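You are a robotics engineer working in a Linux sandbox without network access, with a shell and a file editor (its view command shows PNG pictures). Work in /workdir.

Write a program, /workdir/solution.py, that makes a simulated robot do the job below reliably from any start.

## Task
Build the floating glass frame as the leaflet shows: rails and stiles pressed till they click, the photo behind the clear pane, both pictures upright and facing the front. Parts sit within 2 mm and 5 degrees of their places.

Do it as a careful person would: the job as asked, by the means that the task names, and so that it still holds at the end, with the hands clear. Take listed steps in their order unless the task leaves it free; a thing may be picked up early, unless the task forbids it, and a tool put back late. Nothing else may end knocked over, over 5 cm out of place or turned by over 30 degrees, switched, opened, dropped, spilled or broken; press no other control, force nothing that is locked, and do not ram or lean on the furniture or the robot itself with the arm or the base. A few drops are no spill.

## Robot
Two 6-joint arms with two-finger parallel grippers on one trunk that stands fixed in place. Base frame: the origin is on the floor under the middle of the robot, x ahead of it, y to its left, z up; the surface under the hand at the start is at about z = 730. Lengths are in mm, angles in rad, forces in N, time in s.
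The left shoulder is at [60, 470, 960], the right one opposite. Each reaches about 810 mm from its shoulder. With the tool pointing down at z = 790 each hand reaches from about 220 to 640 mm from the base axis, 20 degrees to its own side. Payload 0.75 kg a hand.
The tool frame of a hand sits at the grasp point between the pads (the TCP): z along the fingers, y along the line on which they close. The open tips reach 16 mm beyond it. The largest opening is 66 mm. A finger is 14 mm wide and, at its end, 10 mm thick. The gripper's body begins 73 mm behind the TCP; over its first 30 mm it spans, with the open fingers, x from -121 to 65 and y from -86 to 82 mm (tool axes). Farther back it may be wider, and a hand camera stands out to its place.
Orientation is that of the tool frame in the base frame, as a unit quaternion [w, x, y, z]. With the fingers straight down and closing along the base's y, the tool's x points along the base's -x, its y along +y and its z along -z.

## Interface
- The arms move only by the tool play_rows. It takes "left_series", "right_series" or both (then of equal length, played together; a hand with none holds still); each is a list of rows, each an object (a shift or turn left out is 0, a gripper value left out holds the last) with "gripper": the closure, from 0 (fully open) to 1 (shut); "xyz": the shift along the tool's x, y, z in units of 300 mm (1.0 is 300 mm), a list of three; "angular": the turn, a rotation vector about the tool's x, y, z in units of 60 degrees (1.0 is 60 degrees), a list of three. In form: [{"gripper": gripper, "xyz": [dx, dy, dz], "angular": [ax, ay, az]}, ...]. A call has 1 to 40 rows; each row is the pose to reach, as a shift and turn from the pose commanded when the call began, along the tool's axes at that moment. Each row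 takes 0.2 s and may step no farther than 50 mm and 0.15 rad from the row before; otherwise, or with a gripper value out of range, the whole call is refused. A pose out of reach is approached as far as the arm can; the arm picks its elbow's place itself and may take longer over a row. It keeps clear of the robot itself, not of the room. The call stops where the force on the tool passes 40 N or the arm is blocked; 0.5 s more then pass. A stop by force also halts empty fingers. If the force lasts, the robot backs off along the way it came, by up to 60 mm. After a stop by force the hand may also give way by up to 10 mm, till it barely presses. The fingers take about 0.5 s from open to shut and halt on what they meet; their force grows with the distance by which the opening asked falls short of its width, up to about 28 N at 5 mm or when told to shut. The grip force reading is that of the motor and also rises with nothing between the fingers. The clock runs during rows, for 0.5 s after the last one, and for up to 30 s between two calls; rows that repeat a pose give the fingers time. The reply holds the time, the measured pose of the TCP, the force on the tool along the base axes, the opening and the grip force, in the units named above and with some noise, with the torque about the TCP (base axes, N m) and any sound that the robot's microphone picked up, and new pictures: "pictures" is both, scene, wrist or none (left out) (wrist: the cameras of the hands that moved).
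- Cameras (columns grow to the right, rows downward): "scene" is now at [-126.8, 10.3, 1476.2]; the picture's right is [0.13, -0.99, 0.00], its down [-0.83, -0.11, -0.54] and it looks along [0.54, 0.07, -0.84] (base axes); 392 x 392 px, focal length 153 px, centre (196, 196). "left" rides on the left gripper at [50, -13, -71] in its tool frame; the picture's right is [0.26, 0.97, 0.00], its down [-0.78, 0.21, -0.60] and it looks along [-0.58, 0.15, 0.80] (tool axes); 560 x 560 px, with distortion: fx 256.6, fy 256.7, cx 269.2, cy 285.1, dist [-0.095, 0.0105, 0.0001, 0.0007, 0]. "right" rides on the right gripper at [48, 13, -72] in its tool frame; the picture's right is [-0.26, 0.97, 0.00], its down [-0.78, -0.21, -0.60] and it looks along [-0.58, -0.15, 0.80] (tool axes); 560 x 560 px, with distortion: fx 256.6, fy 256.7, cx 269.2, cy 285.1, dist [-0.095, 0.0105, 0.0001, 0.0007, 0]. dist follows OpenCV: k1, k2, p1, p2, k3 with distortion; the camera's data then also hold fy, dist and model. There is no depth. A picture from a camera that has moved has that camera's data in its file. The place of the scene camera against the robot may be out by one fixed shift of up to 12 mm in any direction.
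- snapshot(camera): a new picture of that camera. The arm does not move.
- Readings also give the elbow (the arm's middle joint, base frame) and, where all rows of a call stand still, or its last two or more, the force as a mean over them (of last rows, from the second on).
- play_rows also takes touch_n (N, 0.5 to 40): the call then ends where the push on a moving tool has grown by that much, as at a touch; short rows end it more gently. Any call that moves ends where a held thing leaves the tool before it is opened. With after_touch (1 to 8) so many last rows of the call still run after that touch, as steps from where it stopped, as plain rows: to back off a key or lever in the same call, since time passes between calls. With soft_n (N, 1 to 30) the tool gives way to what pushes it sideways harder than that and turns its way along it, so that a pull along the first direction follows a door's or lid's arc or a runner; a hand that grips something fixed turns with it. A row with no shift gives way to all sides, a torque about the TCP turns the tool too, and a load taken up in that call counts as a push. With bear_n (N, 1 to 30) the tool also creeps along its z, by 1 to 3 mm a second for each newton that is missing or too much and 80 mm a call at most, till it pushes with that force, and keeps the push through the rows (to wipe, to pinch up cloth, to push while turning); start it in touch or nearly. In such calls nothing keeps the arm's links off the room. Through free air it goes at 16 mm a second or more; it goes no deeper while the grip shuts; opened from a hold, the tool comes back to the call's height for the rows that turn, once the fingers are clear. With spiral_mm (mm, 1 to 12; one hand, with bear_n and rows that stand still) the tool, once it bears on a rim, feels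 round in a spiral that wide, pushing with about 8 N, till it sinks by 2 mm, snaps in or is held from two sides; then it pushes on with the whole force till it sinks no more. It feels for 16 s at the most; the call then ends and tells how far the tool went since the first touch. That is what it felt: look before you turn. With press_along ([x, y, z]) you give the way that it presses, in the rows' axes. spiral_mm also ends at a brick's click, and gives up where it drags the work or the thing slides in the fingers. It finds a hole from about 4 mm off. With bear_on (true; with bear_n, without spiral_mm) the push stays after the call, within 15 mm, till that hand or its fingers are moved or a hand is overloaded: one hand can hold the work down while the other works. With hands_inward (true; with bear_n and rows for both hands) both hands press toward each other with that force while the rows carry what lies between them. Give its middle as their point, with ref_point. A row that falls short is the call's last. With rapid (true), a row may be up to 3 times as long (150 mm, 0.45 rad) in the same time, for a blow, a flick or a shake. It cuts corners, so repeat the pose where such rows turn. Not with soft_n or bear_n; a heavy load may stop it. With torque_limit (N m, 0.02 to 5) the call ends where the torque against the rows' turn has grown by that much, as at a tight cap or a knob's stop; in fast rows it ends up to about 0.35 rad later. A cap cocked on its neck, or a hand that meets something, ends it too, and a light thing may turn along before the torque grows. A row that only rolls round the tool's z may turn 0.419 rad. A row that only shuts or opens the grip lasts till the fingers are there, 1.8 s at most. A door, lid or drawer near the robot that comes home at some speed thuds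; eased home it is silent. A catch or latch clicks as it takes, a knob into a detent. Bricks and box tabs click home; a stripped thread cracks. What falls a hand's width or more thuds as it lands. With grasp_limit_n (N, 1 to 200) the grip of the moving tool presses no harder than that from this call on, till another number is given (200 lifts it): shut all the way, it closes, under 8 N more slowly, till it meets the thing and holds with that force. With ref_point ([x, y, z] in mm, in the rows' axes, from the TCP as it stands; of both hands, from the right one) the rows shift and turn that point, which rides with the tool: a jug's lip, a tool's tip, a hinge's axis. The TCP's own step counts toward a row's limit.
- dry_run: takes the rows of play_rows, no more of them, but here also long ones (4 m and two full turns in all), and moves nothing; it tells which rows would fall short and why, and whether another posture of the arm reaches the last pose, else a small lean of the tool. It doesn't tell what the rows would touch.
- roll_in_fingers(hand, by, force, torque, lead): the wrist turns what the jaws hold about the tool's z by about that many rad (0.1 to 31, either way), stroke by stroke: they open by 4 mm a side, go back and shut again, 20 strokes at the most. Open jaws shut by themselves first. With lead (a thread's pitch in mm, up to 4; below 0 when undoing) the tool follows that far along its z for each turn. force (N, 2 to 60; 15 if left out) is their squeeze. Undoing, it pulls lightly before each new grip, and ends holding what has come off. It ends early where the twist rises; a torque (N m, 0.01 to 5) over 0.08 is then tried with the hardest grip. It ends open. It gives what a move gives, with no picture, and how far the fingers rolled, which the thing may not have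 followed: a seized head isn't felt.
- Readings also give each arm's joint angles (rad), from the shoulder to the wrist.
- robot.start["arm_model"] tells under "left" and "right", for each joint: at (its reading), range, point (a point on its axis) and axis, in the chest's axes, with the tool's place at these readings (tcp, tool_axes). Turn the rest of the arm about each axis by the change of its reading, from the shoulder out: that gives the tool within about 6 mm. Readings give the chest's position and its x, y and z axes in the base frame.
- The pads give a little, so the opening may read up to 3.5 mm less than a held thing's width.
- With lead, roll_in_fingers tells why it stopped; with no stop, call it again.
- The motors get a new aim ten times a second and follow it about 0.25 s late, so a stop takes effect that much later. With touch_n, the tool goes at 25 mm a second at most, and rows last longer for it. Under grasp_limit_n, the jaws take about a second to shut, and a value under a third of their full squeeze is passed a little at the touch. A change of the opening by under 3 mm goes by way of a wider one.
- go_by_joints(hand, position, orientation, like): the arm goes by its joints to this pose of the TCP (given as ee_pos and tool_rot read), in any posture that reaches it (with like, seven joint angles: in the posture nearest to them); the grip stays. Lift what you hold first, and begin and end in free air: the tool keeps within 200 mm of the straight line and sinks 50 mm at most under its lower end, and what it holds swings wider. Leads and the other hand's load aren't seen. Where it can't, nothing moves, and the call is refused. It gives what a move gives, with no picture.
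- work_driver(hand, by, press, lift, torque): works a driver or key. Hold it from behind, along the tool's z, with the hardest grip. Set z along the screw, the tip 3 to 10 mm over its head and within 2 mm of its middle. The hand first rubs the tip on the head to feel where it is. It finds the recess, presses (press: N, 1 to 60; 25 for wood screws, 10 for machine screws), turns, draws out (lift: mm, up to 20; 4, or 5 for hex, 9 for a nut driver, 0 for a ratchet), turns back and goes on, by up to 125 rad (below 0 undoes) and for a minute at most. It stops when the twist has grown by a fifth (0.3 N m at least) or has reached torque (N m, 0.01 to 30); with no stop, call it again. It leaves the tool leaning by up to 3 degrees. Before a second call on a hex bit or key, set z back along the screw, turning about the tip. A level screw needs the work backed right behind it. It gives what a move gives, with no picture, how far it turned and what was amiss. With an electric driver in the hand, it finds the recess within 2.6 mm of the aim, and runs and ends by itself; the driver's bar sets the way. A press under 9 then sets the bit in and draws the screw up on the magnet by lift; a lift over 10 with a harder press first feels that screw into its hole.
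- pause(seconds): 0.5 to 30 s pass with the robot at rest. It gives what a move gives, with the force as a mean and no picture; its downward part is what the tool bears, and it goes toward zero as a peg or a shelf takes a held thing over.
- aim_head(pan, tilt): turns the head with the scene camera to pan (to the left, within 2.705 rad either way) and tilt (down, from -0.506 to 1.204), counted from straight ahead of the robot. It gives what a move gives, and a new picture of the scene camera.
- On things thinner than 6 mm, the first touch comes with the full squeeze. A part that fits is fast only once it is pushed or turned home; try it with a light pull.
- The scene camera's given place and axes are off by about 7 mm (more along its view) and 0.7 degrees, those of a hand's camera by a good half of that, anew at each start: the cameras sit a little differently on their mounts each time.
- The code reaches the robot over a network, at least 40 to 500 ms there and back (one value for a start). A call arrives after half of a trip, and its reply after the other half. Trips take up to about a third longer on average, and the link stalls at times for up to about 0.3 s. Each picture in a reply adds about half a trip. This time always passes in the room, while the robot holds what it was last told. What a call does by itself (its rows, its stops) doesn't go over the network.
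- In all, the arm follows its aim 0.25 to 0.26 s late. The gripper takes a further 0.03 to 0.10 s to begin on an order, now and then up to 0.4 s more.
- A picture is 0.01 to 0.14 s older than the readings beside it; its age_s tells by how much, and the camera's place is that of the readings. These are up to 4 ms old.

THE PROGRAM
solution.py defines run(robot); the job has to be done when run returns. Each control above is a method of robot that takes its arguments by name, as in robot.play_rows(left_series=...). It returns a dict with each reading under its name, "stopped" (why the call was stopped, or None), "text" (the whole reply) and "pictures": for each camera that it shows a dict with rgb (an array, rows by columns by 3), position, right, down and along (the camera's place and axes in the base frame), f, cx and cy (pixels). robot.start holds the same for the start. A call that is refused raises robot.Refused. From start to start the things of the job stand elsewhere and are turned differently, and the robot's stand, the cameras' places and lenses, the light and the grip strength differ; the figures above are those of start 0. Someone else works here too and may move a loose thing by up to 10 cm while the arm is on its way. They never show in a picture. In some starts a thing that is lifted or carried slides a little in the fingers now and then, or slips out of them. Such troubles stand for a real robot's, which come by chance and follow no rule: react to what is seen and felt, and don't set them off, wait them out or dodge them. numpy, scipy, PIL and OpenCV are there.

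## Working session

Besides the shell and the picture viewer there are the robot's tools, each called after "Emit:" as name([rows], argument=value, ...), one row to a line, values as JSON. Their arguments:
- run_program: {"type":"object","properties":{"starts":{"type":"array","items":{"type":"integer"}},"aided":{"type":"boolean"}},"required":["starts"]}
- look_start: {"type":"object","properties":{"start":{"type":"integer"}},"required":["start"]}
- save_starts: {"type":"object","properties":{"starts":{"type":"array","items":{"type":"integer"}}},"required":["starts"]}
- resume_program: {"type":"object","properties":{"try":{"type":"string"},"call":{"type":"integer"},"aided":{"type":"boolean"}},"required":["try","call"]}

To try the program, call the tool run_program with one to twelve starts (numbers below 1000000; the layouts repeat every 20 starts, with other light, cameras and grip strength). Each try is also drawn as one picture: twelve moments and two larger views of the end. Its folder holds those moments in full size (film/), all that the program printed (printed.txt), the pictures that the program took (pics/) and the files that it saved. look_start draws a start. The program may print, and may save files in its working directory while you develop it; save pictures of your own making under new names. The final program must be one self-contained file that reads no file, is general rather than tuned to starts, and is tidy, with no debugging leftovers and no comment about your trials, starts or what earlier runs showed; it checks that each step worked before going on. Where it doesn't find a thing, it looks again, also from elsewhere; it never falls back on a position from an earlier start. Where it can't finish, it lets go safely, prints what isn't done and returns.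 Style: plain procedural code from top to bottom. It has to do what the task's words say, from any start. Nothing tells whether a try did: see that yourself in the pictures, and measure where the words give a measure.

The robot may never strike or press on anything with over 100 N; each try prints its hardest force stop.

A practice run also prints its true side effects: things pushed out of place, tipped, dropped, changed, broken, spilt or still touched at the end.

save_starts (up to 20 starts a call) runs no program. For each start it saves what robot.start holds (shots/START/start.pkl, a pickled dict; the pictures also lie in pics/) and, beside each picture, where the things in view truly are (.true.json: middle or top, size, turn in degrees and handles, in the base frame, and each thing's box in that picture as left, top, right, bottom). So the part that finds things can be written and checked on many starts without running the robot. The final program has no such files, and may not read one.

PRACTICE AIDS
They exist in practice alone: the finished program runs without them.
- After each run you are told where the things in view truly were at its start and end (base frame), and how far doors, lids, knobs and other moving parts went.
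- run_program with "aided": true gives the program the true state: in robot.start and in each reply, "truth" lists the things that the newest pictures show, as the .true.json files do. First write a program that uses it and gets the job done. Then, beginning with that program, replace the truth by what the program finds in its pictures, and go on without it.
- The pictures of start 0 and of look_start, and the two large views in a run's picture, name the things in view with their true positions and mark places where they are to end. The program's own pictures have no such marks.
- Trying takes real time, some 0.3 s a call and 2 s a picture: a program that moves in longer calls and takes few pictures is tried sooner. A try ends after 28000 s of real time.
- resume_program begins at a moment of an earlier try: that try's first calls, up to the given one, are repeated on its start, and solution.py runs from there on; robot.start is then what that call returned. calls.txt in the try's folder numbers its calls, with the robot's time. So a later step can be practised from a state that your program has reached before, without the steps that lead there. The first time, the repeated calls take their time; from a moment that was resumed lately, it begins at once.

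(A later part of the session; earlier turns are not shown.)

```bash
cd /workdir && cat src/6act.py dev/t9.py dev/dbg2.py
```

```text
# ---------------------------------------------------------------- choosing grips

PAD = shift(4, 0, 10)    # where the fingers touch, in the tool's frame
SPARE = 18               # how much wider than a part the fingers open around it
# How far above its place a part first meets its seat, and where the fingers must let go of it.
ENTRY = {"bottom rail": POCKET_DEPTH, "top rail": DOWEL_LENGTH, "backdrop": SLOT_DEPTH,
         **dict.fromkeys(STILES, TENON_LENGTH), **dict.fromkeys(PANES, STILE_LENGTH + GROOVE_DEPTH)}
RELEASE = {"clear pane": 14}
# To enter with one corner first: how far that corner is set in from the walls (mm), and the lean toward it (degrees).
CORNER_FIRST = {"bottom rail": ((1.2, 2), (3, 1.5)), "top rail": ((0, 0), (0, 0)), "backdrop": ((1, 2), (2, 1)),
                "photo pane": ((0, 1), (0, 1.2)), "clear pane": ((2.5, 1), (0, .6)),
                **dict.fromkeys(STILES, ((1.2, 1), (3, 4)))}


def grips(name):
    """The ways to hold a part: what speaks against each, the tool's pose in the part's frame, and the width held."""
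    if name in STILES:
        ways = [(abs(z - 28) / 25 + abs(tilt - 60) / 30, shift(z=z) @ aim(azimuth, tilt), 28 if azimuth % 180 else 18)
                for z in (24, 34, 50, 70, 100) for tilt in (55, 65, 75, 90) for azimuth in (0, 90, 180, 270)]
    elif name in RAILS:
        ways = [(abs(y) / 12 + tilt / 40, shift(0, y, 10 if name == "top rail" else 17) @ aim(azimuth, tilt), 28)
                for y in (0, -10, 10, -25, 25, -45, 45) for tilt in (0, 15, 30, 40, 48) for azimuth in (90, -90)]
    else:
        thick, half, top = SHAPES[name]["bulk"][0][7] * [2, 1, 1]
        ways = [(abs(y) / 25 + tilt / 60 + (depth < 10) / 2, shift(0, y, top - depth) @ aim(azimuth, tilt), thick)
                for y in np.linspace(-.75, .75, 7) * half for tilt in (0, 20, 35, 48, 60, 72) for azimuth in (90, -90)
                for depth in {"clear pane": [5], "photo pane": [5, 12], "backdrop": [12]}[name]]
        if name == "backdrop":
            ways += [(3.5, shift(0, -side * (half - 10), z) @ aim(90 * side, tilt), thick)
                     for z in (110, 150, 190) for tilt in (60, 75, 90) for side in (1, -1)]
    return [(cost, G @ turn(Z, roll) @ inv(PAD), width) for cost, G, width in ways for roll in (0, 180)]


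def goals(name):
    """The poses in which a part is in its place."""
    place = where(THING["plinth"]) @ PLACES[name]
    return [place] if name in ("photo pane", "backdrop") else [place, place @ turn(Z, 180)]


def scene_with(name, T, without=()):
    """The obstacles for a hand at a part that stands at T."""
    return body(surroundings([name, *without]) + bulk(name, T))


@functools.lru_cache(maxsize=None)
def hand_bodies(opening):
    solids = hand_solids(opening)
    return body(solids[:6]), body(solids[6:])


def awkwardness(hand, T, grip, world, lift):
    """What speaks against a grip on a part that stands at T and is moved up or down by lift; inf if it cannot be."""
    _, G, width = grip
    postures = []
    for at in (T @ G, T @ G @ shift(z=-35), shift(z=lift) @ T @ G):
        postures.append(posture(hand, at))
        if postures[-1] is None:
            return np.inf
    fingers, palm = hand_bodies(width + SPARE)
    room = min(min(4 * clearance(hand, q, fingers, world), clearance(hand, q, palm, world)) for q in postures[:2])
    reach = min(np.min(postures - LOWEST), np.min(HIGHEST - postures))
    return np.inf if room < 5 else max(20 - room, 0) / 8 + max(.35 - reach, 0) * 7


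def fitting(hand, name, grip, world):
    """The awkwardness of fitting a part with a grip, and the goal that suits the grip best."""
    release = RELEASE.get(name, 0)
    return min(((awkwardness(hand, shift(z=release) @ goal, grip, world, ENTRY[name] + 25 - release), goal)
                for goal in goals(name)), key=lambda option: option[0])


def seat_scene(name):
    return scene_with(name, shift(z=RELEASE.get(name, 0)) @ goals(name)[0], PANES if name in PANES else ())


def plan(name):
    """The hand and the grip to take a part with, and where to lay it down for another grip if that is needed."""
    T, ways = where(THING[name]), [(hand, grip) for hand in HANDS for grip in grips(name)]
    here, there = scene_with(name, T), seat_scene(name)
    taking = np.array([awkwardness(hand, T, grip, here, 35) for hand, grip in ways])
    placing = np.array([grip[0] + fitting(hand, name, grip, there)[0] for hand, grip in ways])
    best = int(np.argmin(taking + placing))
    options = [(taking[best] + placing[best], *ways[best], None)]
    if options[0][0] > placing.min() + 4 and name in RAILS + STILES:
        first = [k for k in np.argsort(taking + [.5 * grip[0] for _, grip in ways])[:12] if taking[k] < np.inf]
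        second = [k for k in np.argsort(placing)[:12] if placing[k] < np.inf]
        for stop in itertools.islice(free_spots(name), 120):
            world = scene_with(name, stop)
            leaving, k = min(((taking[k] + .5 * ways[k][1][0] + awkwardness(ways[k][0], stop, ways[k][1], world, 35), k)
                              for k in first), default=(np.inf, 0))
            if leaving < np.inf:
                retaking = min((placing[j] + awkwardness(ways[j][0], stop, ways[j][1], world, 35) for j in second),
                               default=np.inf)
                options.append((2 + .3 * leaving + retaking, *ways[k], stop))
    cost, hand, grip, stop = min(options, key=lambda option: option[0])
    if cost == np.inf:
        raise Trouble(f"no grip on the {name} leads to its place")
    return hand, grip, stop


def free_spots(name):
    """Random poses in which a part would lie free on the board, on the face that it lies on."""
    board, T = where(THING["board"]), where(THING[name])
    middle = bulk(name)[0].mean(0) * [1, 1, 0]
    others = body([s for other in THING if other not in (name, "board") for s in bulk(other)] + bulk("board")[1:])[0]
    for _ in range(3000):
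        spot = apply(board, [RNG.uniform(-150, 50), RNG.uniform(-330, 330), 0]) * [1, 1, 0]
        stop = pose(spot) @ turn(Z, RNG.uniform(-180, 180)) @ pose(-middle) @ T
        points = body(bulk(name, stop))[1]
        if (np.abs(apply(inv(board), points)[:, :2]) < [172, 390]).all() and distance(points, others) > 20:
            yield stop


# ---------------------------------------------------------------- taking and leaving parts


def attach(name, parent, mm, degrees):
    """Let a part ride on another node from now on, or on none."""
    thing = THING[name]
    T = where(thing)
    thing.update(T=T if parent is None else inv(where(parent)) @ T, parent=parent, cov=spread(mm, degrees, T))


def tool_for(name, T):
    """The tool's pose that puts a held part at T."""
    return T @ inv(THING[name]["T"])


def reachable(hand, T):
    q = posture(hand, T)
    if q is None:
        raise Trouble(f"the {hand} arm does not reach")
    return q


def pick(hand, name, grip):
    """Take a part and lift it clear."""
    _, G, width = grip
    set_grip(hand, width + SPARE)
    postures = [reachable(hand, where(THING[name]) @ G @ shift(z=-back)) for back in (35, 0)]
    make_way(hand, postures)
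    travel(hand, postures[0])
    loosen(name, 2, 1)
    if not look([hand], [name]):
        raise Trouble(f"the {name} is not where it was")
    settle(hand, where(THING[name]) @ G @ shift(z=-25), within=(2, 1.5, 4), tries=2)
    glide(hand, where(THING[name]) @ G, 7)
    look([hand], [name])
    settle(hand, where(THING[name]) @ G, within=(1.5, 1, 1.5))
    set_grip(hand, 0)
    if abs(ARM[hand]["opening"] + 1.5 - width) > 3.5:
        raise Trouble(f"the fingers missed the {name}")
    attach(name, ARM[hand]["tool"], 1.5, 2)
    glide(hand, shift(z=35) @ tool(hand), 7)
    if not look([hand], [name]):
        raise Trouble(f"the {name} is not in the fingers")


def let_go(hand, name, parent):
    """Open the fingers and draw them back from a part."""
    attach(name, parent, 1, 1)
    set_grip(hand, ARM[hand]["opening"] + SPARE)
    glide(hand, tool(hand) @ shift(z=-35), 8)


def put_down(hand, name, stop):
    postures = [reachable(hand, tool_for(name, shift(z=height) @ stop)) for height in (30, 0)]
    make_way(hand, postures)
    travel(hand, postures[0])
    look([hand], [name])
    glide(hand, tool_for(name, shift(z=6) @ stop), 8)
    settle(hand, tool_for(name, shift(z=3) @ stop), within=(4, 4, 2))
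    glide(hand, tool_for(name, shift(z=-1) @ stop), 2, touching=True)
    let_go(hand, name, None)
    THING[name].update(T=stop, cov=spread((4, 4, .4), (.3, .3, 2), stop))
    look([hand], [name])


def fetch(name):
    """Get a part into a hand, in a grip that suits its place. Returns the hand."""
    for _ in range(4):
        hand, grip, stop = plan(name)
        pick(hand, name, grip)
        if stop is None:
            return hand
        put_down(hand, name, stop)
    raise Trouble(f"the {name} does not get into a suitable grip")


# ---------------------------------------------------------------- fitting parts


def watch(hand, name, keep_off=()):
    """Take an empty hand to where its camera tells best how a part stands to the plinth."""
    part = node(where(THING[name]), spread(2, 1.5), form=SHAPES[name])
    seats = [thing for other, thing in THING.items() if other != name and chain(thing)[0] is THING["plinth"]]
    hiding = [THING[other] for other in STANDS if other != name] + robot_nodes()[2 - HANDS.index(hand):][:1]
    corners = SHAPES[name]["bulk"][0]
    levers = np.concatenate([np.tile(np.eye(3), (8, 1, 1)), np.cross(corners[:, None], np.eye(3))], axis=2)

    def worth(view, own_hand):
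        things, free = [part] + seats + hiding + [own_hand], [part, own_hand["parent"]]
        edges = visible_edges(view, things)
        edges = {key: value[edges["plain"] & (edges["owner"] <= len(seats))] for key, value in edges.items()}
        J = edge_jacobian(view, edges, things, free)
        cov = np.linalg.inv(np.linalg.inv(joint_covariance(free)) + J.T @ (J * edge_trust(edges["line"])[:, None]))
        return -np.log(np.einsum("cij,jk,cik->", levers, cov[:6, :6], levers)) / 2

    go_and_face(hand, part["T"][:3, 3], (40, 150), worth, keep_off)


def offset_of(name, goal):
    """How far a part is from its goal on the plinth, in mm along the plinth's axes."""
    return (inv(where(THING["plinth"])) @ where(THING[name]))[:3, 3] - goal[:3, 3]


def look_at_work(name, shaken=False):
    """Look at a held part with both cameras; after contact it, and the plinth, may have shifted."""
    if shaken:
        loosen(name, 1, 1.5)
        loosen("plinth", 1.2, .4)
    if not look(HANDS, [name]):
        raise Trouble(f"the {name} is not in the fingers")


def carry_over(hand, name):
    """Carry a held part over its seat and set the other hand to watch. Returns its goal on the plinth."""
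    cost, goal = fitting(hand, name, (0, inv(THING[name]["T"]), ARM[hand]["opening"]), seat_scene(name))
    if cost == np.inf:
        goal = max(goals(name), key=lambda T: posture(hand, tool_for(name, shift(z=ENTRY[name]) @ T)) is not None)
    postures = [reachable(hand, tool_for(name, shift(z=height) @ goal))
                for height in (ENTRY[name] + 24, RELEASE.get(name, 0))]
    make_way(hand, postures)
    travel(hand, postures[0])
    watch(OTHER[hand], name, arm_solids(hand, postures[1]))
    look_at_work(name, True)
    return inv(where(THING["plinth"])) @ goal


def foot_of(name):
    """The middle of the end with which a part enters its seat, in its own frame."""
    return np.array([0, 0, -TENON_LENGTH if name in STILES else 0])


def tool_over(name, goal, height, offset=(0, 0), lean=(0, 0)):
    """The tool's pose that holds a part over its goal, set off sideways and leaning about its foot toward x and y."""
    foot = pose(apply(goal, foot_of(name)))
    part = shift(*offset, height) @ foot @ turn(Y, lean[0]) @ turn(X, -lean[1]) @ inv(foot) @ goal
    return tool_for(name, where(THING["plinth"]) @ part)


def press(hand, name, steps, jiggle=0.0):
    """Push a held part through its foot, in steps of (tool pose, force along the plinth's axes)."""
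    axes = where(THING["plinth"])[:3, :3]
    reply = bear(hand, [(T, axes @ force) for T, force in steps], apply(THING[name]["T"], foot_of(name)), jiggle)
    if reply["stopped"]:
        raise Trouble(f"the {hand} arm was stopped: {reply['stopped']}")


def enter(hand, name, goal, corner):
    """Get a part's foot into its seat: one corner first, well inside, then slid to the walls till the rest drops in."""
    inset, lean = (corner * np.array(values) for values in CORNER_FIRST[name])
    entry, clear = ENTRY[name], 9 if name == "clear pane" else 5
    foot = foot_of(name)
    for height in (clear + 5, clear, clear, clear):
        T = tool_over(name, goal, entry + height, -inset, lean)
        miss = apply(where(THING[name]), foot) - apply(T @ THING[name]["T"], foot)
        if (np.abs(miss) < [.6, .6, 2.5]).all():
            break
        glide(hand, T, 5)
        look_at_work(name)
    T = tool_over(name, goal, entry, -inset, lean)
    press(hand, name, [(shift(z=z) @ T, -force * Z) for z, force in ((clear - 2, 0), (1.5, 0), (0, 0), (0, 2), (0, 3))])
    for push in (1.5, 3):
        sideways = push * np.sign(inset)
        press(hand, name, [(tool_over(name, goal, entry - 3, lean=lean), [*sideways, -4])] * 10, 1)
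        look_at_work(name, True)
        if entry - offset_of(name, goal)[2] > 3:
            return True
    return False


def push_home(hand, name, goal, corner):
    """Straighten a part that has entered its seat, and push it down to its place; rails and stiles till they click."""
    clicks, end = ROBOT["clicks"], RELEASE.get(name, 0)
    sideways = corner * (name != "top rail") * .7
    for _ in range(12):
        height = offset_of(name, goal)[2]
        aim_at = max(height - (8 if height > ENTRY[name] - 12 else 24), end)
        steps = [(tool_over(name, goal, z), [*sideways * (height > ENTRY[name] - 12), -3])
                 for z in np.linspace(height, aim_at, 6)]
        press(hand, name, steps + steps[-1:] * 3, .8 * (height - aim_at < 9))
        look_at_work(name, True)
        if offset_of(name, goal)[2] < end + 1.5 or offset_of(name, goal)[2] > height - 1 or ROBOT["clicks"] > clicks:
            break
    if name in RAILS + STILES:
        for force in (7, 11, 15, 20):
            if ROBOT["clicks"] > clicks:
                break
            press(hand, name, [(tool_over(name, goal, 0), -force * Z)] * 6, .6)
        look_at_work(name, True)
    return offset_of(name, goal)[2] < end + 2.5


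def fit_in(hand, name):
    """Put a held part into its place and let go of it."""
    goal = carry_over(hand, name)
    for attempt in range(6):
        corner = np.array([1 if name == "clear pane" else -1, 1 if hand == "left" else -1]) * [1, (-1) ** attempt]
        if enter(hand, name, goal, corner) and push_home(hand, name, goal, corner):
            ease_off(hand)
            let_go(hand, name, THING["plinth"])
            if name in RELEASE:
                THING[name]["T"] = goal
            look(HANDS, [name])
            return
        ease_off(hand)
        glide(hand, shift(z=ENTRY[name] + 10 - offset_of(name, goal)[2]) @ tool(hand), 5)
        look_at_work(name, True)
    raise Trouble(f"the {name} does not go into its seat")
@guarded
def run(robot):
    at=resume(robot)
    if at is None:
        get_bearings(robot)
        checkpoint('found')
    for name in PLACES:
        if THING[name]['parent'] is THING['plinth']: continue
        hs=[h for h in HANDS if held(h)]
        if not hs:
            hs=[fetch(name)]; checkpoint('held '+name)
        fit_in(hs[0],name); P('DONE',name,rel(name),'clicks',ROBOT['clicks']); print('DONE',name,rel(name),'clicks',ROBOT['clicks']); checkpoint('in '+name)


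# ======== DEBUG HARNESS (not part of the solution)
import sys, pickle, time, io, os, traceback
np.set_printoptions(precision=2, suppress=True, linewidth=220)
DBG = {'n': 0, 'rgb': {}, 't0': time.time(), 't': 0, 'off': False}
def tw(T):
    d = twist(T); return np.r_[d[:3], np.degrees(d[3:])].round(2)
def sd(n):
    d = np.sqrt(np.diag(n['cov'])); return np.r_[d[:3], np.degrees(d[3:])].round(2)
LOGF = None
def P(*a):
    global LOGF
    if LOGF is None: LOGF = sys.stdout if DBG['off'] else open('log.txt', 'w')
    print('[%d %.0fs]' % (DBG['n'], DBG['t']), *a, file=LOGF, flush=True)
_make_view = make_view
def make_view(picture, camera_node):
    v = _make_view(picture, camera_node); v['call'] = DBG['n']
    DBG['rgb'][id(v['image'])] = (v['image'], cv2.imencode('.png', picture['rgb'])[1])
    for k in list(DBG['rgb'])[:-8]:
        if not any(a.get('view', {}).get('image') is DBG['rgb'][k][0] for a in ARM.values()): del DBG['rgb'][k]
    return v
class _Pk(pickle.Pickler):
    def persistent_id(self, o):
        if isinstance(o, dict) and 'tangents' in o:
            for k, s in SHAPES.items():
                if s is o: return ('s', k)
        if isinstance(o, np.ndarray) and id(o) in DBG['rgb']: return ('i', DBG['rgb'][id(o)][1].tobytes())
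class _Up(pickle.Unpickler):
    def persistent_load(self, p):
        if p[0] == 's': return SHAPES[p[1]]
        b = np.frombuffer(p[1], np.uint8); im = cv2.GaussianBlur(cv2.imdecode(b, 1).astype(np.float32), (0, 0), .5) + 12
        DBG['rgb'][id(im)] = (im, b); return im
def dump(tag, **extra):
    if DBG['off']: return
    with open('%s_%03d.pkl' % (tag, DBG['n']), 'wb') as f:
        _Pk(f).dump({'ARM': ARM, 'THING': THING, 'n': DBG['n'], 'JOB': {k: v for k, v in ROBOT.items() if k != 'robot'}, **extra})
def load(path):
    d = _Up(open(path, 'rb')).load()
    ARM.clear(); ARM.update(d['ARM']); THING.clear(); THING.update(d['THING']); ROBOT.update(d['JOB']); DBG['n'] = d['n']
    return d
_call = call
def call(control, **a):
    r = _call(control, **a); DBG['n'] += 1; DBG['t'] = r.get('t', DBG['t']); DBG['key'] = keyof(r)
    if control != 'snapshot':
        hs = [h for h in HANDS if h + '_series' in a] or [a.get('hand', 'left')]; h = hs[0]
        extra = [l for l in r['text'].split('\n') if not l.startswith(('left_', 'right_', 'chest', 'head', 't:')) and 'joints allow' not in l]
        P('   ', h[0], len(a.get(h + '_series', [])), [k for k in a if 'series' not in k] or '', 'at', tool(h)[:3, 3], 'F', r[h + '_contact_force'], 'op', r[h + '_opening'], r['stopped'] or '', extra or '', {k: r[k] for k in r if 'sound' in k} or '')
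    return r
_play = play
def play(hand, postures, **k):
    r = _play(hand, postures, **k); G = frames(ARM[hand]['geometry'], postures[-1])[-1]
    P('        miss', tool(hand)[:3, 3] - G[:3, 3], np.degrees(twist(tool(hand) @ inv(G))[3:]), 'dq', np.degrees(ARM[hand]['q'] - postures[-1]), 'side', ARM[hand]['side'].astype(int))
    return r
_interpret = interpret
def interpret(views, wanted=(), **k):
    hands = [h for h in HANDS if any(v is ARM[h]['view'] for v in views)]
    dump('look', hands=hands, wanted=wanted, k=k)
    T0 = {h: tool(h) for h in HANDS}; W0 = {n: t['T'] for n, t in THING.items()}; t = time.process_time()
    c = _interpret(views, wanted, **k)
    P('LOOK', hands, wanted, '%.1fs' % (time.process_time() - t), ' '.join('%s %d/%d' % (n[:6], *v[:2]) for n, v in c.items() if v[1]))
    for h in hands: P('      innov', h[0], tw(inv(T0[h]) @ tool(h)), 'sd', sd(ARM[h]['tool']))
    for n, th in THING.items():
        m = apart(W0[n], th['T'])
        if n in wanted or m[0] > 1 or m[1] > 1: P('      ', n, 'moved', tw(inv(W0[n]) @ th['T']), 'at', tw(inv(where(THING['plinth'])) @ where(th)), 'sd', sd(th))
    dump('seen', hands=hands)
    return c
def checkpoint(label):
    if DBG['off']: return
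    dump('state'); open('states.txt','a').write('%d %s %s\n' % (DBG['n'], DBG.get('key'), label)); P('CHECKPOINT', label)
def keyof(r):
    return '%.1f' % r['t'] if 'left_ee_pos' in r else '/'.join('%.0f' % x for x in list(r['pictures'].values())[0]['position'])
def resume(robot):
    import glob
    if robot.start.get('t', 1) < .5: return None
    key = keyof(robot.start); P('KEY', key, list(robot.start)[:5])
    for f in sorted(glob.glob('/workdir/runs/*/states.txt'))[::-1]:
        for l in open(f).read().splitlines()[::-1]:
            n, k, label = l.split(' ', 2)
            if k == key:
                load(f[:-10] + 'state_%03d.pkl' % int(n)); ROBOT['robot'] = robot; DBG['key'] = key; P('RESUMED', f, label); return label
    raise Exception('no state ' + key)
def rel(name):
    T = inv(where(THING['plinth']) @ PLACES[name]) @ where(THING[name])
    return tw(T @ turn(Z, 180) if T[0, 0] < 0 else T)
_plan = plan
def plan(name):
    t = time.process_time(); r = _plan(name)
    P('PLAN', name, r[0], 'cost %.1f' % r[1][0], 'pad', (r[1][1] @ PAD)[:3, 3], 'dir', r[1][1][:3, 2], 'camx', r[1][1][:3, 0], 'stop', None if r[2] is None else tw(inv(where(THING['plinth'])) @ r[2]), '%.1fs' % (time.process_time() - t))
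    return r
_law = look_at_work
def look_at_work(name, *a, **k):
    _law(name, *a, **k); P('REL', name, rel(name), 'sd', sd(THING[name]), 'plinth', where(THING['plinth'])[:3, 3])
def guarded(f):
    def run(robot):
        try: f(robot)
        except Exception: P(traceback.format_exc()); print(traceback.format_exc()[-500:])
        P('END real %.0f s, cpu %.0f s' % (time.time() - DBG['t0'], time.process_time()))
    return run
```

Emit:
run_program(starts=[8,10,3])

```text
start 8: the program ran to its end; ended at 187 s after 87 calls; force stops 0; side effects: ff stile1 is still touched; picture: runs/013_start8/film.png
truly, at the start (base frame, mm): sunset photo pane middle [443.0, 390.0, 816.0], turned -90.0 degrees; clear cover pane middle [518.0, 450.0, 816.0], turned -90.0 degrees; backdrop picture middle [538.0, -105.0, 850.0], turned -90.0 degrees; mortised bottom rail middle [317.0, 408.0, 751.0], turned 146.0 degrees; grooved stile middle [368.0, -32.0, 753.0], turned -88.0 degrees; grooved stile middle [360.0, -86.0, 753.0], turned -93.0 degrees; nailed top rail middle [365.0, -170.0, 747.0], turned -2.0 degrees; floating frame parts board middle [425.0, 150.0, 745.0], turned -90.0 degrees; weighted plinth middle [475.0, 150.0, 749.0], turned -90.0 degrees; round foot middle [520.0, -345.0, 739.0], turned -90.0 degrees
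truly, at the end (base frame, mm): sunset photo pane middle [443.0, 390.0, 816.0], turned -90.0 degrees; clear cover pane middle [518.0, 450.0, 816.0], turned -90.0 degrees; backdrop picture middle [537.0, -105.0, 850.0], turned -90.0 degrees; mortised bottom rail middle [445.0, 152.0, 764.0], turned 90.0 degrees; grooved stile middle [367.0, -32.0, 753.0], turned -88.0 degrees; grooved stile middle [443.0, 206.0, 882.0], turned 90.0 degrees; nailed top rail middle [365.0, -170.0, 747.0], turned -2.0 degrees; weighted plinth middle [471.0, 152.0, 749.0], turned -90.0 degrees; floating frame parts board middle [425.0, 150.0, 745.0], turned -90.0 degrees; floating glass frame leaflet middle [764.0, 240.0, 863.0], turned -100.0 degrees; ball bead middle [520.0, -515.0, 744.0], turned -90.0 degrees; finial collar middle [520.0, -425.0, 735.0], turned -90.0 degrees; round foot middle [520.0, -345.0, 739.0], turned -90.0 degrees; spacer ring middle [520.0, -595.0, 734.0], turned -90.0 degrees
DONE bottom rail [-0.17  0.08  0.07  0.02  0.64  0.05] clicks 1
line 1318, in carry_over
    watch(OTHER[hand], name, arm_solids(hand, postures[1]))
    ~~~~~^^^^^^^^^^^^^^^^^^^^^^^^^^^^^^^^^^^^^^^^^^^^^^^^^^
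  File "solution.py", line 1292, in watch
    go_and_face(hand, part["T"][:3, 3], (40, 150), worth, keep_off)
    ~~~~~~~~~~~^^^^^^^^^^^^^^^^^^^^^^^^^^^^^^^^^^^^^^^^^^^^^^^^^^^^
  File "solution.py", line 1014, in go_and_face
    raise Trouble(f"the {hand} hand finds no place to look from")
<run_path>.Trouble: the right hand finds no place to look from

start 10: the program ran to its end; ended at 189 s after 86 calls; force stops 0; side effects: none; picture: runs/013_start10/film.png
truly, at the start (base frame, mm): sunset photo pane middle [443.0, 240.0, 816.0], turned -90.0 degrees; clear cover pane middle [518.0, 300.0, 816.0], turned -90.0 degrees; backdrop picture middle [538.0, -255.0, 850.0], turned -90.0 degrees; mortised bottom rail middle [346.0, 254.0, 751.0], turned -5.0 degrees; grooved stile middle [368.0, -182.0, 753.0], turned -88.0 degrees; grooved stile middle [360.0, -236.0, 753.0], turned -93.0 degrees; nailed top rail middle [365.0, -320.0, 747.0], turned -2.0 degrees; floating frame parts board middle [425.0, 0.0, 745.0], turned -90.0 degrees; weighted plinth middle [475.0, 0.0, 749.0], turned -90.0 degrees; floating glass frame leaflet middle [748.0, -29.0, 863.0], turned -100.0 degrees
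truly, at the end (base frame, mm): sunset photo pane middle [443.0, 240.0, 816.0], turned -90.0 degrees; clear cover pane middle [518.0, 300.0, 816.0], turned -90.0 degrees; backdrop picture middle [537.0, -255.0, 850.0], turned -90.0 degrees; mortised bottom rail middle [442.0, 7.0, 764.0], turned -90.0 degrees; grooved stile middle [287.0, -66.0, 753.0], turned 176.0 degrees; grooved stile middle [360.0, -236.0, 753.0], turned -93.0 degrees; nailed top rail middle [365.0, -320.0, 747.0], turned -2.0 degrees; floating frame parts board middle [425.0, 0.0, 745.0], turned -90.0 degrees; weighted plinth middle [468.0, 7.0, 749.0], turned -90.0 degrees; floating glass frame leaflet middle [748.0, -29.0, 863.0], turned -100.0 degrees; round foot middle [520.0, -495.0, 739.0], turned -90.0 degrees; finial collar middle [520.0, -575.0, 735.0], turned -90.0 degrees
DONE bottom rail [-0.89 -0.21  0.5   0.16  1.2  -0.26] clicks 0
Traceback (most recent call last):
  File "solution.py", line 1499, in run
    try: f(robot)
         ~^^^^^^^
  File "solution.py", line 1513, in run
    hs=[fetch(name)]; checkpoint('held '+name)
        ~~~~~^^^^^^
  File "solution.py", line 1266, in fetch
    pick(hand, name, grip)
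    ~~~~^^^^^^^^^^^^^^^^^^
  File "solution.py", line 1228, in pick
    raise Trouble(f"the {name} is not where it was")
<run_path>.Trouble: the first stile is not where it was

start 3: the program ran to its end; ended at 192 s after 90 calls; force stops 0; side effects: ff stile0 is still touched; picture: runs/013_start3/film.png
truly, at the start (base frame, mm): sunset photo pane middle [443.0, 290.0, 816.0], turned -90.0 degrees; clear cover pane middle [518.0, 350.0, 816.0], turned -90.0 degrees; backdrop picture middle [538.0, -205.0, 850.0], turned -90.0 degrees; mortised bottom rail middle [335.0, 301.0, 751.0], turned 73.0 degrees; grooved stile middle [368.0, -132.0, 753.0], turned -88.0 degrees; grooved stile middle [360.0, -186.0, 753.0], turned -93.0 degrees; nailed top rail middle [346.0, -259.0, 747.0], turned -177.0 degrees; floating frame parts board middle [425.0, 50.0, 745.0], turned -90.0 degrees; weighted plinth middle [475.0, 50.0, 749.0], turned -90.0 degrees; round foot middle [520.0, -445.0, 739.0], turned -90.0 degrees; floating glass frame leaflet middle [750.0, 6.0, 863.0], turned -80.0 degrees
truly, at the end (base frame, mm): sunset photo pane middle [443.0, 290.0, 816.0], turned -90.0 degrees; clear cover pane middle [518.0, 350.0, 816.0], turned -90.0 degrees; backdrop picture middle [537.0, -205.0, 850.0], turned -90.0 degrees; mortised bottom rail middle [445.0, 53.0, 764.0], turned -90.0 degrees; grooved stile middle [446.0, 108.0, 886.0], turned 89.0 degrees; grooved stile middle [360.0, -186.0, 753.0], turned -93.0 degrees; nailed top rail middle [346.0, -259.0, 747.0], turned -177.0 degrees; weighted plinth middle [471.0, 53.0, 749.0], turned -90.0 degrees; floating frame parts board middle [425.0, 50.0, 745.0], turned -90.0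 degrees; floating glass frame leaflet middle [750.0, 6.0, 863.0], turned -80.0 degrees; round foot middle [520.0, -445.0, 739.0], turned -90.0 degrees; finial collar middle [520.0, -525.0, 735.0], turned -90.0 degrees; ball bead middle [520.0, -615.0, 744.0], turned -90.0 degrees
DONE bottom rail [-0.3   0.21  0.07  0.07  0.54  0.07] clicks -1
line 1318, in carry_over
    watch(OTHER[hand], name, arm_solids(hand, postures[1]))
    ~~~~~^^^^^^^^^^^^^^^^^^^^^^^^^^^^^^^^^^^^^^^^^^^^^^^^^^
  File "solution.py", line 1292, in watch
    go_and_face(hand, part["T"][:3, 3], (40, 150), worth, keep_off)
    ~~~~~~~~~~~^^^^^^^^^^^^^^^^^^^^^^^^^^^^^^^^^^^^^^^^^^^^^^^^^^^^
  File "solution.py", line 1014, in go_and_face
    raise Trouble(f"the {hand} hand finds no place to look from")
<run_path>.Trouble: the right hand finds no place to look from
```

```bash
cd /workdir && W=200 ./lg 013_start3 15 99 'miss|innov|moved'
```

```text
[15 56s] l 4 at [335.36 289.6 787.82] F [-1.3, 1.4, 0.4] op 45.8 
[16 58s] l 6 at [336.52 294.22 765.34] F [1.6, 0.2, 1.1] op 45.8 
[17 58s] LOOK ['left'] ['bottom rail'] 0.2s photo 36/67 bottom 185/189
[18 59s] l 3 at [336.29 294.9 763.48] F [0.7, -0.9, 1.4] op 45.8 
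[19 61s] l 1 at [336.86 295.16 763.31] F [-0.3, 0.1, 1.4] op 27.0 
[20 63s] l 8 at [335.03 298.16 793.66] F [1.6, -2.4, -2.2] op 27.0 
[21 63s] LOOK ['left'] ['bottom rail'] 0.3s photo 148/179 bottom 169/169
[21 63s] CHECKPOINT held bottom rail
[22 73s] l 40 at [387.89 72.51 972.37] F [-3.8, 4.7, -1.5] op 27.0 
[23 76s] l 14 at [453.57 58.69 814.52] F [0.9, -0.8, -0.2] op 27.0 
[24 83s] r 23 at [409.09 -58.77 857.71] F [1.3, 1.0, 0.1] op 66.0 
[26 83s] LOOK ['left', 'right'] ['bottom rail'] 0.7s plinth 246/277 board 42/65 photo 207/215 backdr 7/7 bottom 308/325
[26 83s] REL bottom rail [3.2 1.1 35.37 1.02 -1.46 -0.24] sd [0.13 0.06 0.07 0.12 0.32 0.04] plinth [478.87 52.19 759.03]
[27 86s] l 6 at [449.93 61.68 789.7] F [0.2, -2.3, -1.0] op 27.0 
[29 86s] LOOK ['left', 'right'] ['bottom rail'] 0.4s plinth 297/323 board 33/46 photo 107/112 backdr 7/7 bottom 302/309
[29 86s] REL bottom rail [-3.07 1.3 12.5 -1.2 -2.21 -0.14] sd [0.11 0.06 0.07 0.12 0.26 0.04] plinth [478.89 52.15 759.08]
[30 88s] l 3 at [452.62 58.81 791.65] F [1.6, -1.5, -1.0] op 27.0 
[32 88s] LOOK ['left', 'right'] ['bottom rail'] 0.2s plinth 248/271 board 33/46 photo 126/129 backdr 7/7 bottom 273/289
[32 88s] REL bottom rail [0.35 -0.91 14.04 -1.49 -3.15 -0.1] sd [0.11 0.06 0.07 0.11 0.25 0.04] plinth [478.9 52.06 759.1]
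[33 90s] l 3 at [452.54 58.89 790.61] F [-1.5, 1.4, -1.2] op 27.0 
[35 90s] LOOK ['left', 'right'] ['bottom rail'] 0.2s plinth 256/279 board 34/46 photo 115/119 backdr 7/7 bottom 274/291
[35 90s] REL bottom rail [0.34 -1.22 13.34 -1.7 -3.21 -0.19] sd [0.1 0.06 0.07 0.11 0.25 0.04] plinth [478.82 52.01 759.11]
[36 92s] l 3 at [452.03 58.33 791.01] F [0.7, 0.1, -0.6] op 27.0 
[38 92s] LOOK ['left', 'right'] ['bottom rail'] 0.2s plinth 258/281 board 33/46 photo 115/119 backdr 7/7 bottom 272/289
[38 92s] REL bottom rail [-0.35 -1.81 13.44 -1.85 -2.99 -0.15] sd [0.1 0.06 0.07 0.1 0.25 0.04] plinth [478.83 52.05 759.11]
[39 94s] l 5 at [452.24 60.25 782.67] F [-0.5, 1.9, 1.5] op 27.0 
[40 97s] l 10 at [451.33 61.48 779.35] F [0.7, -1.8, 5.3] op 27.0 
[42 97s] LOOK ['left', 'right'] ['bottom rail'] 0.4s plinth 271/286 board 31/45 photo 78/78 backdr 7/7 bottom 256/273
[42 97s] REL bottom rail [-0.28 0.58 2.04 -1.32 -2.66 0.06] sd [0.15 0.06 0.07 0.11 0.36 0.04] plinth [477.66 53.09 759.09]
[43 100s] l 9 at [451.51 61.8 778.56] F [0.8, -0.3, 4.7] op 27.0 
[45 100s] LOOK ['left', 'right'] ['bottom rail'] 0.4s plinth 270/286 board 31/45 photo 96/96 backdr 7/7 bottom 260/276
[45 100s] REL bottom rail [-0.37 0.68 0.9 0. -0.2 0.12] sd [0.15 0.06 0.07 0.12 0.36 0.04] plinth [476.98 53.54 759.07]
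[46 103s] l 6 at [451.48 61.76 778.09] F [1.1, -1.1, 13.5] op 27.0 
[47 105s] l 6 at [451.5 61.72 777.96] F [8.1, -7.6, 11.8] op 27.0 
[48 107s] l 6 at [451.02 62.14 777.78] F [2.1, -2.0, 16.7] op 27.0 
[49 109s] l 6 at [450.35 62.92 777.49] F [-0.6, -1.2, 18.5] op 27.0 ['heard: pop'] 
[51 109s] LOOK ['left', 'right'] ['bottom rail'] 0.5s plinth 267/280 board 32/45 photo 88/92 backdr 7/7 bottom 254/270
[51 109s] REL bottom rail [-0.4 0.54 0.19 -0.02 0.03 0.13] sd [0.15 0.06 0.07 0.11 0.36 0.04] plinth [475.87 55. 759.]
[52 111s] l 3 at [450.25 63.18 778.99] F [-0.7, 2.2, 6.2] op 27.0 
[53 112s] l 1 at [451.15 63.47 778.98] F [1.6, -0.9, 1.0] op 44.9 
[54 114s] l 7 at [450.62 73.79 809.3] F [0.9, -1.6, -2.3] op 45.0 
[56 114s] LOOK ['left', 'right'] ['bottom rail'] 0.5s plinth 331/348 board 44/77 photo 177/183 clear 135/139 backdr 7/7 bottom 298/332
[56 114s] DONE bottom rail [-0.3 0.21 0.07 0.07 0.54 0.07] clicks -1
[56 114s] CHECKPOINT in bottom rail
[56 114s] PLAN first stile right cost 1.2 pad [0. 0. 24.] dir [-1. 0. 0.] camx [-0. 0. -1.] stop [-155.63 -100.35 -6.29 -75.19 -65.64 -74.81] 3.1s
[57 120s] r 1 at [408.61 -58.58 855.38] F [-0.4, -0.3, -0.4] op 36.2 
[58 126s] r 29 at [408.64 -126.81 798.7] F [-3.4, -2.2, 0.6] op 36.2 
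[59 126s] LOOK ['right'] ['first stile'] 0.9s plinth 31/31 bottom 9/9 top ra 17/17 first 163/166 second 68/68
[60 129s] r 3 at [411.91 -127.52 787.27] F [-0.1, -0.4, 1.6] op 36.2 
[61 131s] r 6 at [410.75 -127.99 762.48] F [0.6, 0.5, 1.2] op 36.2 
[62 131s] LOOK ['right'] ['first stile'] 0.4s plinth 15/15 first 131/136 second 46/48
[63 132s] r 1 at [410.58 -128.01 761.9] F [-1.0, -1.6, 2.0] op 17.0 
[64 135s] r 8 at [408.06 -131.5 789.56] F [1.5, 0.6, -2.4] op 17.0 
[65 135s] LOOK ['right'] ['first stile'] 0.3s plinth 23/23 bottom 3/3 top ra 25/25 first 62/63 second 74/75
[66 141s] l 24 at [325.47 424.85 1094.06] F [2.7, -0.1, 0.1] op 45.0 
[67 147s] r 27 at [325.71 -15.18 797.24] F [-1.8, -3.5, 0.2] op 17.0 
[68 147s] LOOK ['right'] ['first stile'] 0.5s plinth 66/68 board 1/1 photo 28/30 bottom 6/6 first 77/78
[69 150s] r 6 at [322.94 -16.91 769.4] F [-3.0, -4.2, 0.4] op 17.0 
[70 151s] r 3 at [323.62 -15.58 767.41] F [-3.7, -6.2, 0.2] op 17.0 
[71 152s] r 3 at [322.72 -17.98 765.44] F [-3.3, -5.2, 0.2] op 17.0 
[72 154s] r 5 at [323.94 -16.2 761.99] F [-1.9, -3.0, 7.8] op 17.0 
[73 155s] r 1 at [324.24 -15.7 761.97] F [0.0, 0.5, 1.5] op 35.2 
[74 157s] r 7 at [322.69 -17.11 788.41] F [0.0, 1.5, -0.9] op 35.2 
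[75 157s] LOOK ['right'] ['first stile'] 0.8s plinth 57/57 photo 14/14 bottom 1/1 first 151/154
[75 157s] PLAN first stile left cost 0.4 pad [0. 0. 34.] dir [-0.91 0. -0.42] camx [0.42 -0. -0.91] stop None 1.3s
[76 160s] l 1 at [324.38 425.57 1094.49] F [2.4, -1.1, -0.1] op 35.9 
[77 165s] r 20 at [325.06 -428.48 1096.95] F [3.9, 0.9, 1.1] op 35.2 
[78 170s] l 22 at [330.05 16.17 793.9] F [-0.2, 1.3, 1.9] op 35.9 
[79 170s] LOOK ['left'] ['first stile'] 0.2s plinth 21/21 bottom 1/1 first 90/90
[80 173s] l 4 at [326.41 7.59 781.] F [-2.5, 2.7, 0.7] op 35.9 
[81 175s] l 6 at [326.98 -3.66 762.93] F [-3.1, 3.7, 1.7] op 35.9 
[82 175s] LOOK ['left'] ['first stile'] 0.3s plinth 2/2 first 75/75
[83 176s] l 3 at [326.21 -4.49 761.79] F [1.1, -2.5, 1.4] op 35.9 
[84 178s] l 3 at [323.83 -1.95 758.6] F [1.1, -0.7, 1.2] op 35.9 
[85 179s] l 3 at [324.66 -3.39 760.04] F [1.2, -1.4, -1.4] op 35.9 
[86 180s] l 1 at [324.65 -3.43 760.16] F [2.6, -2.0, 0.1] op 16.9 
[87 183s] l 8 at [323.45 0.46 786.85] F [2.2, -3.4, -2.8] op 16.9 
[88 183s] LOOK ['left'] ['first stile'] 0.5s plinth 7/8 first 80/80
[88 183s] CHECKPOINT held first stile
[89 191s] l 30 at [443.46 109.88 860.18] F [-0.3, 1.0, 1.3] op 16.9 
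[90 192s] r 1 at [323.15 -429.27 1096.66] F [1.5, 0.0, 0.1] op 66.1 
[90 192s] Traceback (most recent call last):
 File "solution.py", line 1499, in run
 try: f(robot)
 ~^^^^^^^
 File "solution.py", line 1514, in run
 fit_in(hs[0],name); P('DONE',name,rel(name),'clicks',ROBOT['clicks']); print('DONE',name,rel(name),'clicks',ROBOT['clicks']); checkpoint('in '+name)
 ~~~~~~^^^^^^^^^^^^
 File "solution.py", line 1390, in fit_in
 goal = carry_over(hand, name)
 File "solution.py", line 1318, in carry_over
 watch(OTHER[hand], name, arm_solids(hand, postures[1]))
 ~~~~~^^^^^^^^^^^^^^^^^^^^^^^^^^^^^^^^^^^^^^^^^^^^^^^^^^
 File "solution.py", line 1292, in watch
 go_and_face(hand, part["T"][:3, 3], (40, 150), worth, keep_off)
 ~~~~~~~~~~~^^^^^^^^^^^^^^^^^^^^^^^^^^^^^^^^^^^^^^^^^^^^^^^^^^^^
 File "solution.py", line 1014, in go_and_face
 raise Trouble(f"the {hand} hand finds no place to look from")
<run_path>.Trouble: the right hand finds no place to look from

[90 192s] END real 270 s, cpu 55 s
```

View /workdir/runs/013_start3/film.png

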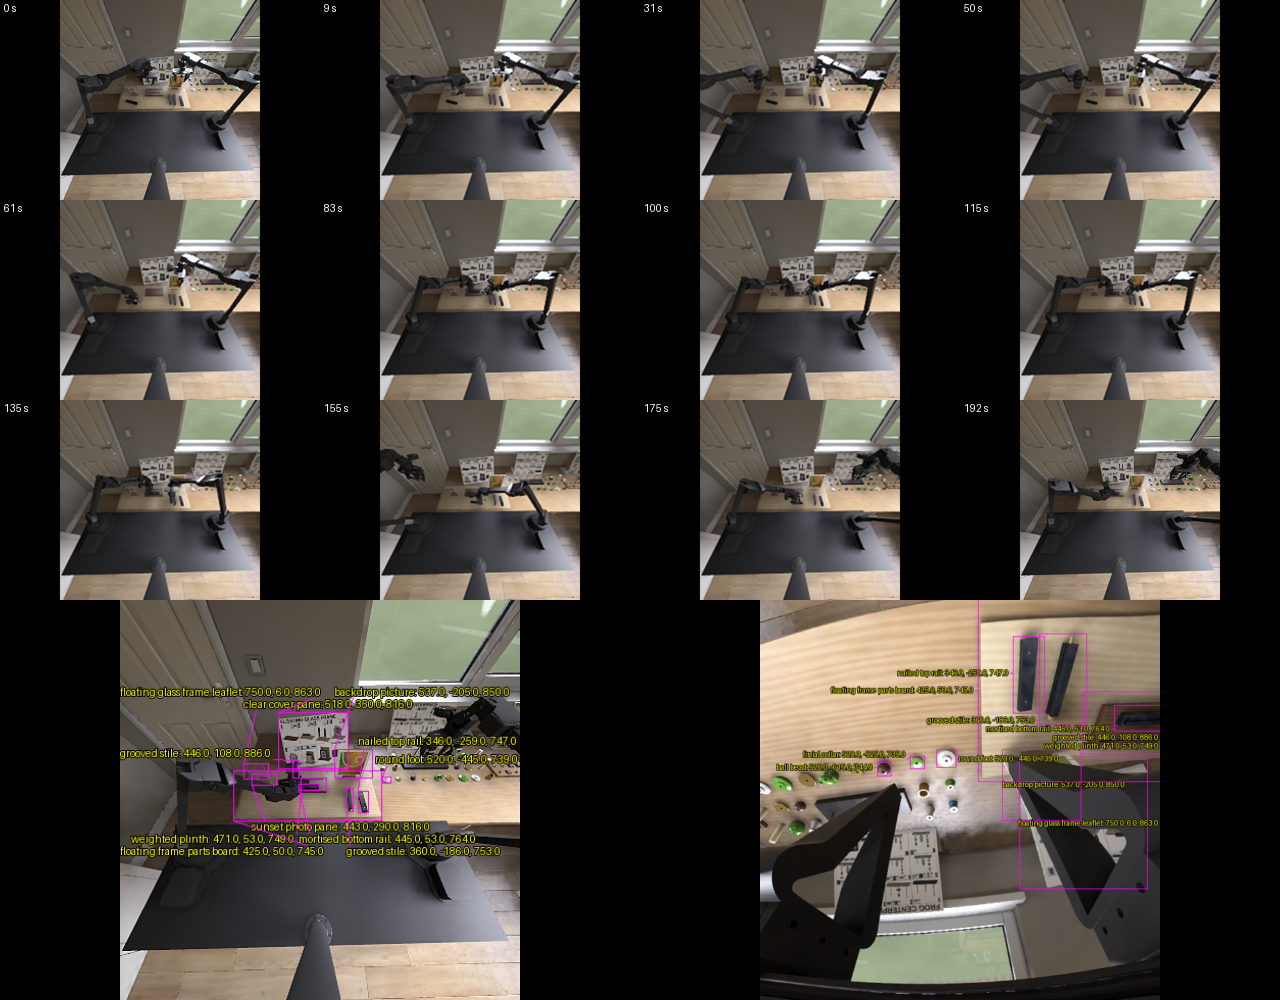

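```bash
cd /workdir && grep -h heard runs/*/log.txt | cut -c1-200; for r in runs/*; do grep -l heard $r/log.txt 2>/dev/null; done; W=200 ./lg 013_start10 30 99 'miss|innov|moved|LOOK' | head -60;  W=200 ./lg 013_start8 30 55 'miss|innov|moved|LOOK'
```

```text
[49 117s]     l 12  at [443.75 -11.46 779.9 ] F [-9.5, 3.6, 6.7] op 27.3  ['heard: snap'] 
[70 138s]     l 3  at [443.33 -12.37 776.46] F [3.7, -4.7, 1.4] op 27.0  ['heard: pop'] 
[66 178s]     l 12  at [443.08 145.86 778.8 ] F [-0.1, -1.6, 12.5] op 27.0  ['heard: snap'] 
[49 109s]     l 6  at [450.35  62.92 777.49] F [-0.6, -1.2, 18.5] op 27.0  ['heard: pop'] 
[45 100s]     l 6  at [441.76 154.64 777.66] F [0.8, 3.0, 7.3] op 27.3  ['heard: snap'] 
runs/012_start10/log.txt
runs/012_start8/log.txt
runs/013_start3/log.txt
runs/013_start8/log.txt
[31 91s] REL bottom rail [3.35 0.01 34.86 -0.38 -0.32 0.34] sd [0.11 0.04 0.07 0.05 0.24 0.04] plinth [470.06 -12.84 759.01]
[32 94s] l 6 at [445.64 -11.72 797.36] F [1.2, -0.4, 0.2] op 27.0 
[34 94s] REL bottom rail [2.98 -0.62 18.51 -1.58 -3.13 0.41] sd [0.09 0.04 0.07 0.05 0.21 0.04] plinth [470.23 -12.8 759.02]
[35 97s] l 4 at [442.6 -12.27 792.52] F [-4.8, 4.2, 0.8] op 27.0 
[37 97s] REL bottom rail [0.41 -1.07 13.64 -1.74 -2.67 -0.13] sd [0.09 0.04 0.07 0.05 0.2 0.04] plinth [470.2 -12.8 759.03]
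[38 99s] l 3 at [444.18 -11.89 791.37] F [0.8, -0.7, 0.2] op 27.0 
[40 99s] REL bottom rail [2.17 -0.93 12.31 -1.67 -3.1 -0.03] sd [0.09 0.04 0.07 0.05 0.2 0.04] plinth [470.21 -12.75 759.02]
[41 102s] l 3 at [444.32 -12.16 790.74] F [-0.5, 1.2, -0.6] op 27.0 
[43 102s] REL bottom rail [1.83 -1.03 11.59 -1.66 -2.97 0.31] sd [0.09 0.04 0.07 0.05 0.2 0.04] plinth [470.2 -12.71 759.01]
[44 104s] l 5 at [442.67 -11.44 783.94] F [-0.1, 0.4, 5.0] op 27.0 
[45 107s] l 10 at [440.47 -9.13 779.71] F [0.8, -1.5, 6.6] op 27.0 
[47 107s] REL bottom rail [-0.48 -0.36 0.83 -0.26 -2.16 -0.24] sd [0.12 0.05 0.06 0.06 0.29 0.04] plinth [468.66 -10.53 759.01]
[48 111s] l 9 at [438.68 -5.72 778.45] F [-8.8, 10.0, 12.8] op 27.2 
[50 111s] REL bottom rail [-0.27 -0.14 -0.11 -0.28 0.89 -0.18] sd [0.12 0.05 0.06 0.05 0.29 0.04] plinth [465.5 -6.93 759.01]
[51 114s] l 6 at [438.81 -5.85 778.56] F [-0.3, -0.8, 13.6] op 27.3 
[52 116s] l 6 at [438.56 -5.7 778.66] F [1.6, -2.5, 14.4] op 27.3 
[53 118s] l 6 at [438.66 -5.59 778.66] F [2.7, -2.7, 19.5] op 27.3 
[54 120s] l 6 at [438.42 -5.23 778.55] F [-1.2, -1.3, 23.3] op 27.3 
[56 120s] REL bottom rail [-0.43 -0.65 0.1 -0.3 0.95 -0.26] sd [0.11 0.05 0.06 0.05 0.25 0.04] plinth [465.22 -6.08 759.05]
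[57 123s] l 3 at [438.29 -5.5 776.99] F [6.5, -4.5, 6.6] op 27.3 
[58 124s] l 1 at [440.83 -3.94 777.43] F [3.8, -2.5, 3.3] op 44.6 
[59 126s] l 7 at [436.56 16.8 798.84] F [-0.2, 0.4, -2.7] op 45.0 
[61 126s] DONE bottom rail [-0.89 -0.21 0.5 0.16 1.2 -0.26] clicks 0
[61 126s] CHECKPOINT in bottom rail
[61 126s] PLAN first stile right cost 1.2 pad [0. 0. 24.] dir [-1. 0. 0.] camx [-0. 0. -1.] stop [-134.72 -57.26 -5.83 -71.07 -68.27 -70.73] 3.9s
[62 132s] r 1 at [399.94 -116.59 857.23] F [-0.4, -0.8, 1.2] op 36.0 
[63 139s] r 30 at [403.37 -194.26 797.11] F [-3.1, -2.4, 0.7] op 36.0 
[65 142s] r 3 at [404.18 -191.01 788.35] F [-0.7, 0.5, 0.4] op 36.0 
[66 143s] r 3 at [402.07 -194.77 785.42] F [1.6, 2.6, -1.3] op 36.0 
[67 145s] r 6 at [404.21 -193.53 764.97] F [-1.2, 0.4, 1.5] op 36.0 
[69 147s] r 3 at [402.28 -195.46 763.14] F [0.1, -0.1, 0.9] op 36.0 
[70 149s] r 3 at [402.86 -193.16 762.78] F [-1.8, -1.8, 1.1] op 36.0 
[71 150s] r 1 at [403.05 -192.86 762.78] F [-1.2, -0.8, 1.7] op 17.6 
[72 152s] r 8 at [400.86 -193.37 791.49] F [-0.1, -0.9, -3.1] op 17.6 
[74 158s] l 22 at [296.38 426.24 1095.41] F [3.8, -0.7, 2.4] op 45.0 
[75 165s] r 27 at [334.46 -33.08 800.77] F [-3.9, -7.0, -0.3] op 17.6 
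[77 168s] r 7 at [331.63 -35.98 768.05] F [-4.8, -6.3, 1.3] op 17.6 
[78 169s] r 3 at [330.89 -34.18 764.48] F [-1.9, -3.3, 0.5] op 17.6 
[79 171s] r 4 at [331.61 -33.73 762.04] F [-0.3, -2.0, 1.7] op 17.6 
[80 172s] r 1 at [331.61 -33.66 762.11] F [-3.2, -6.2, 0.9] op 35.1 
[81 174s] r 7 at [330.14 -35.14 791.09] F [-0.1, -0.3, -2.5] op 35.1 
[82 174s] PLAN first stile left cost 1.0 pad [0. 0. 50.] dir [-0.91 0. -0.42] camx [0.42 -0. -0.91] stop None 1.7s
[83 178s] l 1 at [294.87 426.92 1094.38] F [0.3, 0.9, -1.2] op 36.1 
[84 182s] r 20 at [314.71 -447.97 1093.23] F [4.0, 1.2, 3.8] op 35.1 
[85 188s] l 24 at [331.68 17.45 792.12] F [-2.8, 3.3, 1.3] op 36.1 
[86 188s] Traceback (most recent call last):
 File "solution.py", line 1499, in run
 try: f(robot)
 ~^^^^^^^
 File "solution.py", line 1513, in run
 hs=[fetch(name)]; checkpoint('held '+name)
 ~~~~~^^^^^^
 File "solution.py", line 1266, in fetch
 pick(hand, name, grip)
 ~~~~^^^^^^^^^^^^^^^^^^
 File "solution.py", line 1228, in pick
 raise Trouble(f"the {name} is not where it was")
<run_path>.Trouble: the first stile is not where it was

[86 188s] END real 265 s, cpu 61 s
[31 82s] REL bottom rail [0.05 -4.48 12.66 -1.69 -3.11 -0.12] sd [0.12 0.04 0.09 0.09 0.28 0.04] plinth [470.99 148.95 759.09]
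[32 84s] l 3 at [444.53 149.48 790.92] F [0.3, 0.5, -1.0] op 27.3 
[34 84s] REL bottom rail [-0.69 -3.96 12.7 -1.51 -2.88 -0.13] sd [0.11 0.04 0.08 0.09 0.27 0.04] plinth [470.99 148.93 759.08]
[35 87s] l 3 at [445.23 148.77 790.75] F [-2.6, 1.5, -0.8] op 27.3 
[37 87s] REL bottom rail [-0.01 -4.38 12.77 -1.69 -2.97 -0.13] sd [0.11 0.04 0.08 0.09 0.27 0.04] plinth [470.97 148.92 759.07]
[38 90s] l 5 at [444.12 149.96 785.28] F [1.7, 0.0, 2.2] op 27.3 
[39 92s] l 10 at [442.8 154.56 780.28] F [5.9, -3.5, 4.5] op 27.3 
[41 92s] REL bottom rail [-0.35 0.37 2.2 -1.49 -3.05 -0.09] sd [0.16 0.04 0.09 0.1 0.38 0.05] plinth [468.93 149.47 759.03]
[42 96s] l 9 at [443.05 154.18 780.74] F [-0.3, 3.4, 7.0] op 27.3 
[44 96s] REL bottom rail [-0.58 -0.2 1.99 -1.82 0.35 -0.14] sd [0.15 0.04 0.09 0.09 0.38 0.04] plinth [468.01 149.83 759.05]
[45 100s] l 6 at [441.76 154.64 777.66] F [0.8, 3.0, 7.3] op 27.3 ['heard: snap'] 
[47 100s] REL bottom rail [-0.11 0.27 -0.13 -0.05 -0.11 0.05] sd [0.16 0.04 0.09 0.09 0.38 0.04] plinth [466.52 150.61 759.06]
[48 102s] l 3 at [441.59 154.44 777.53] F [2.6, -1.5, 2.8] op 27.3 
[49 103s] l 1 at [440.61 154.66 777.22] F [3.0, -2.6, 0.0] op 45.0 
[50 105s] l 7 at [438.34 154.74 809.53] F [1.5, -2.2, -1.1] op 45.0 
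[52 105s] DONE bottom rail [-0.17 0.08 0.07 0.02 0.64 0.05] clicks 1
[52 105s] CHECKPOINT in bottom rail
[52 105s] PLAN first stile right cost 1.2 pad [0. 0. 34.] dir [-1. 0. 0.] camx [-0. 0. -1.] stop [-200.42 -120.96 -6.44 -95.81 -47.45 -95.76] 2.1s
[53 110s] r 1 at [362.25 48.69 855.4] F [-0.1, -1.1, 0.5] op 36.1 
[54 117s] r 30 at [382.55 -88.38 795.65] F [-1.3, -1.5, 0.3] op 36.1 
```

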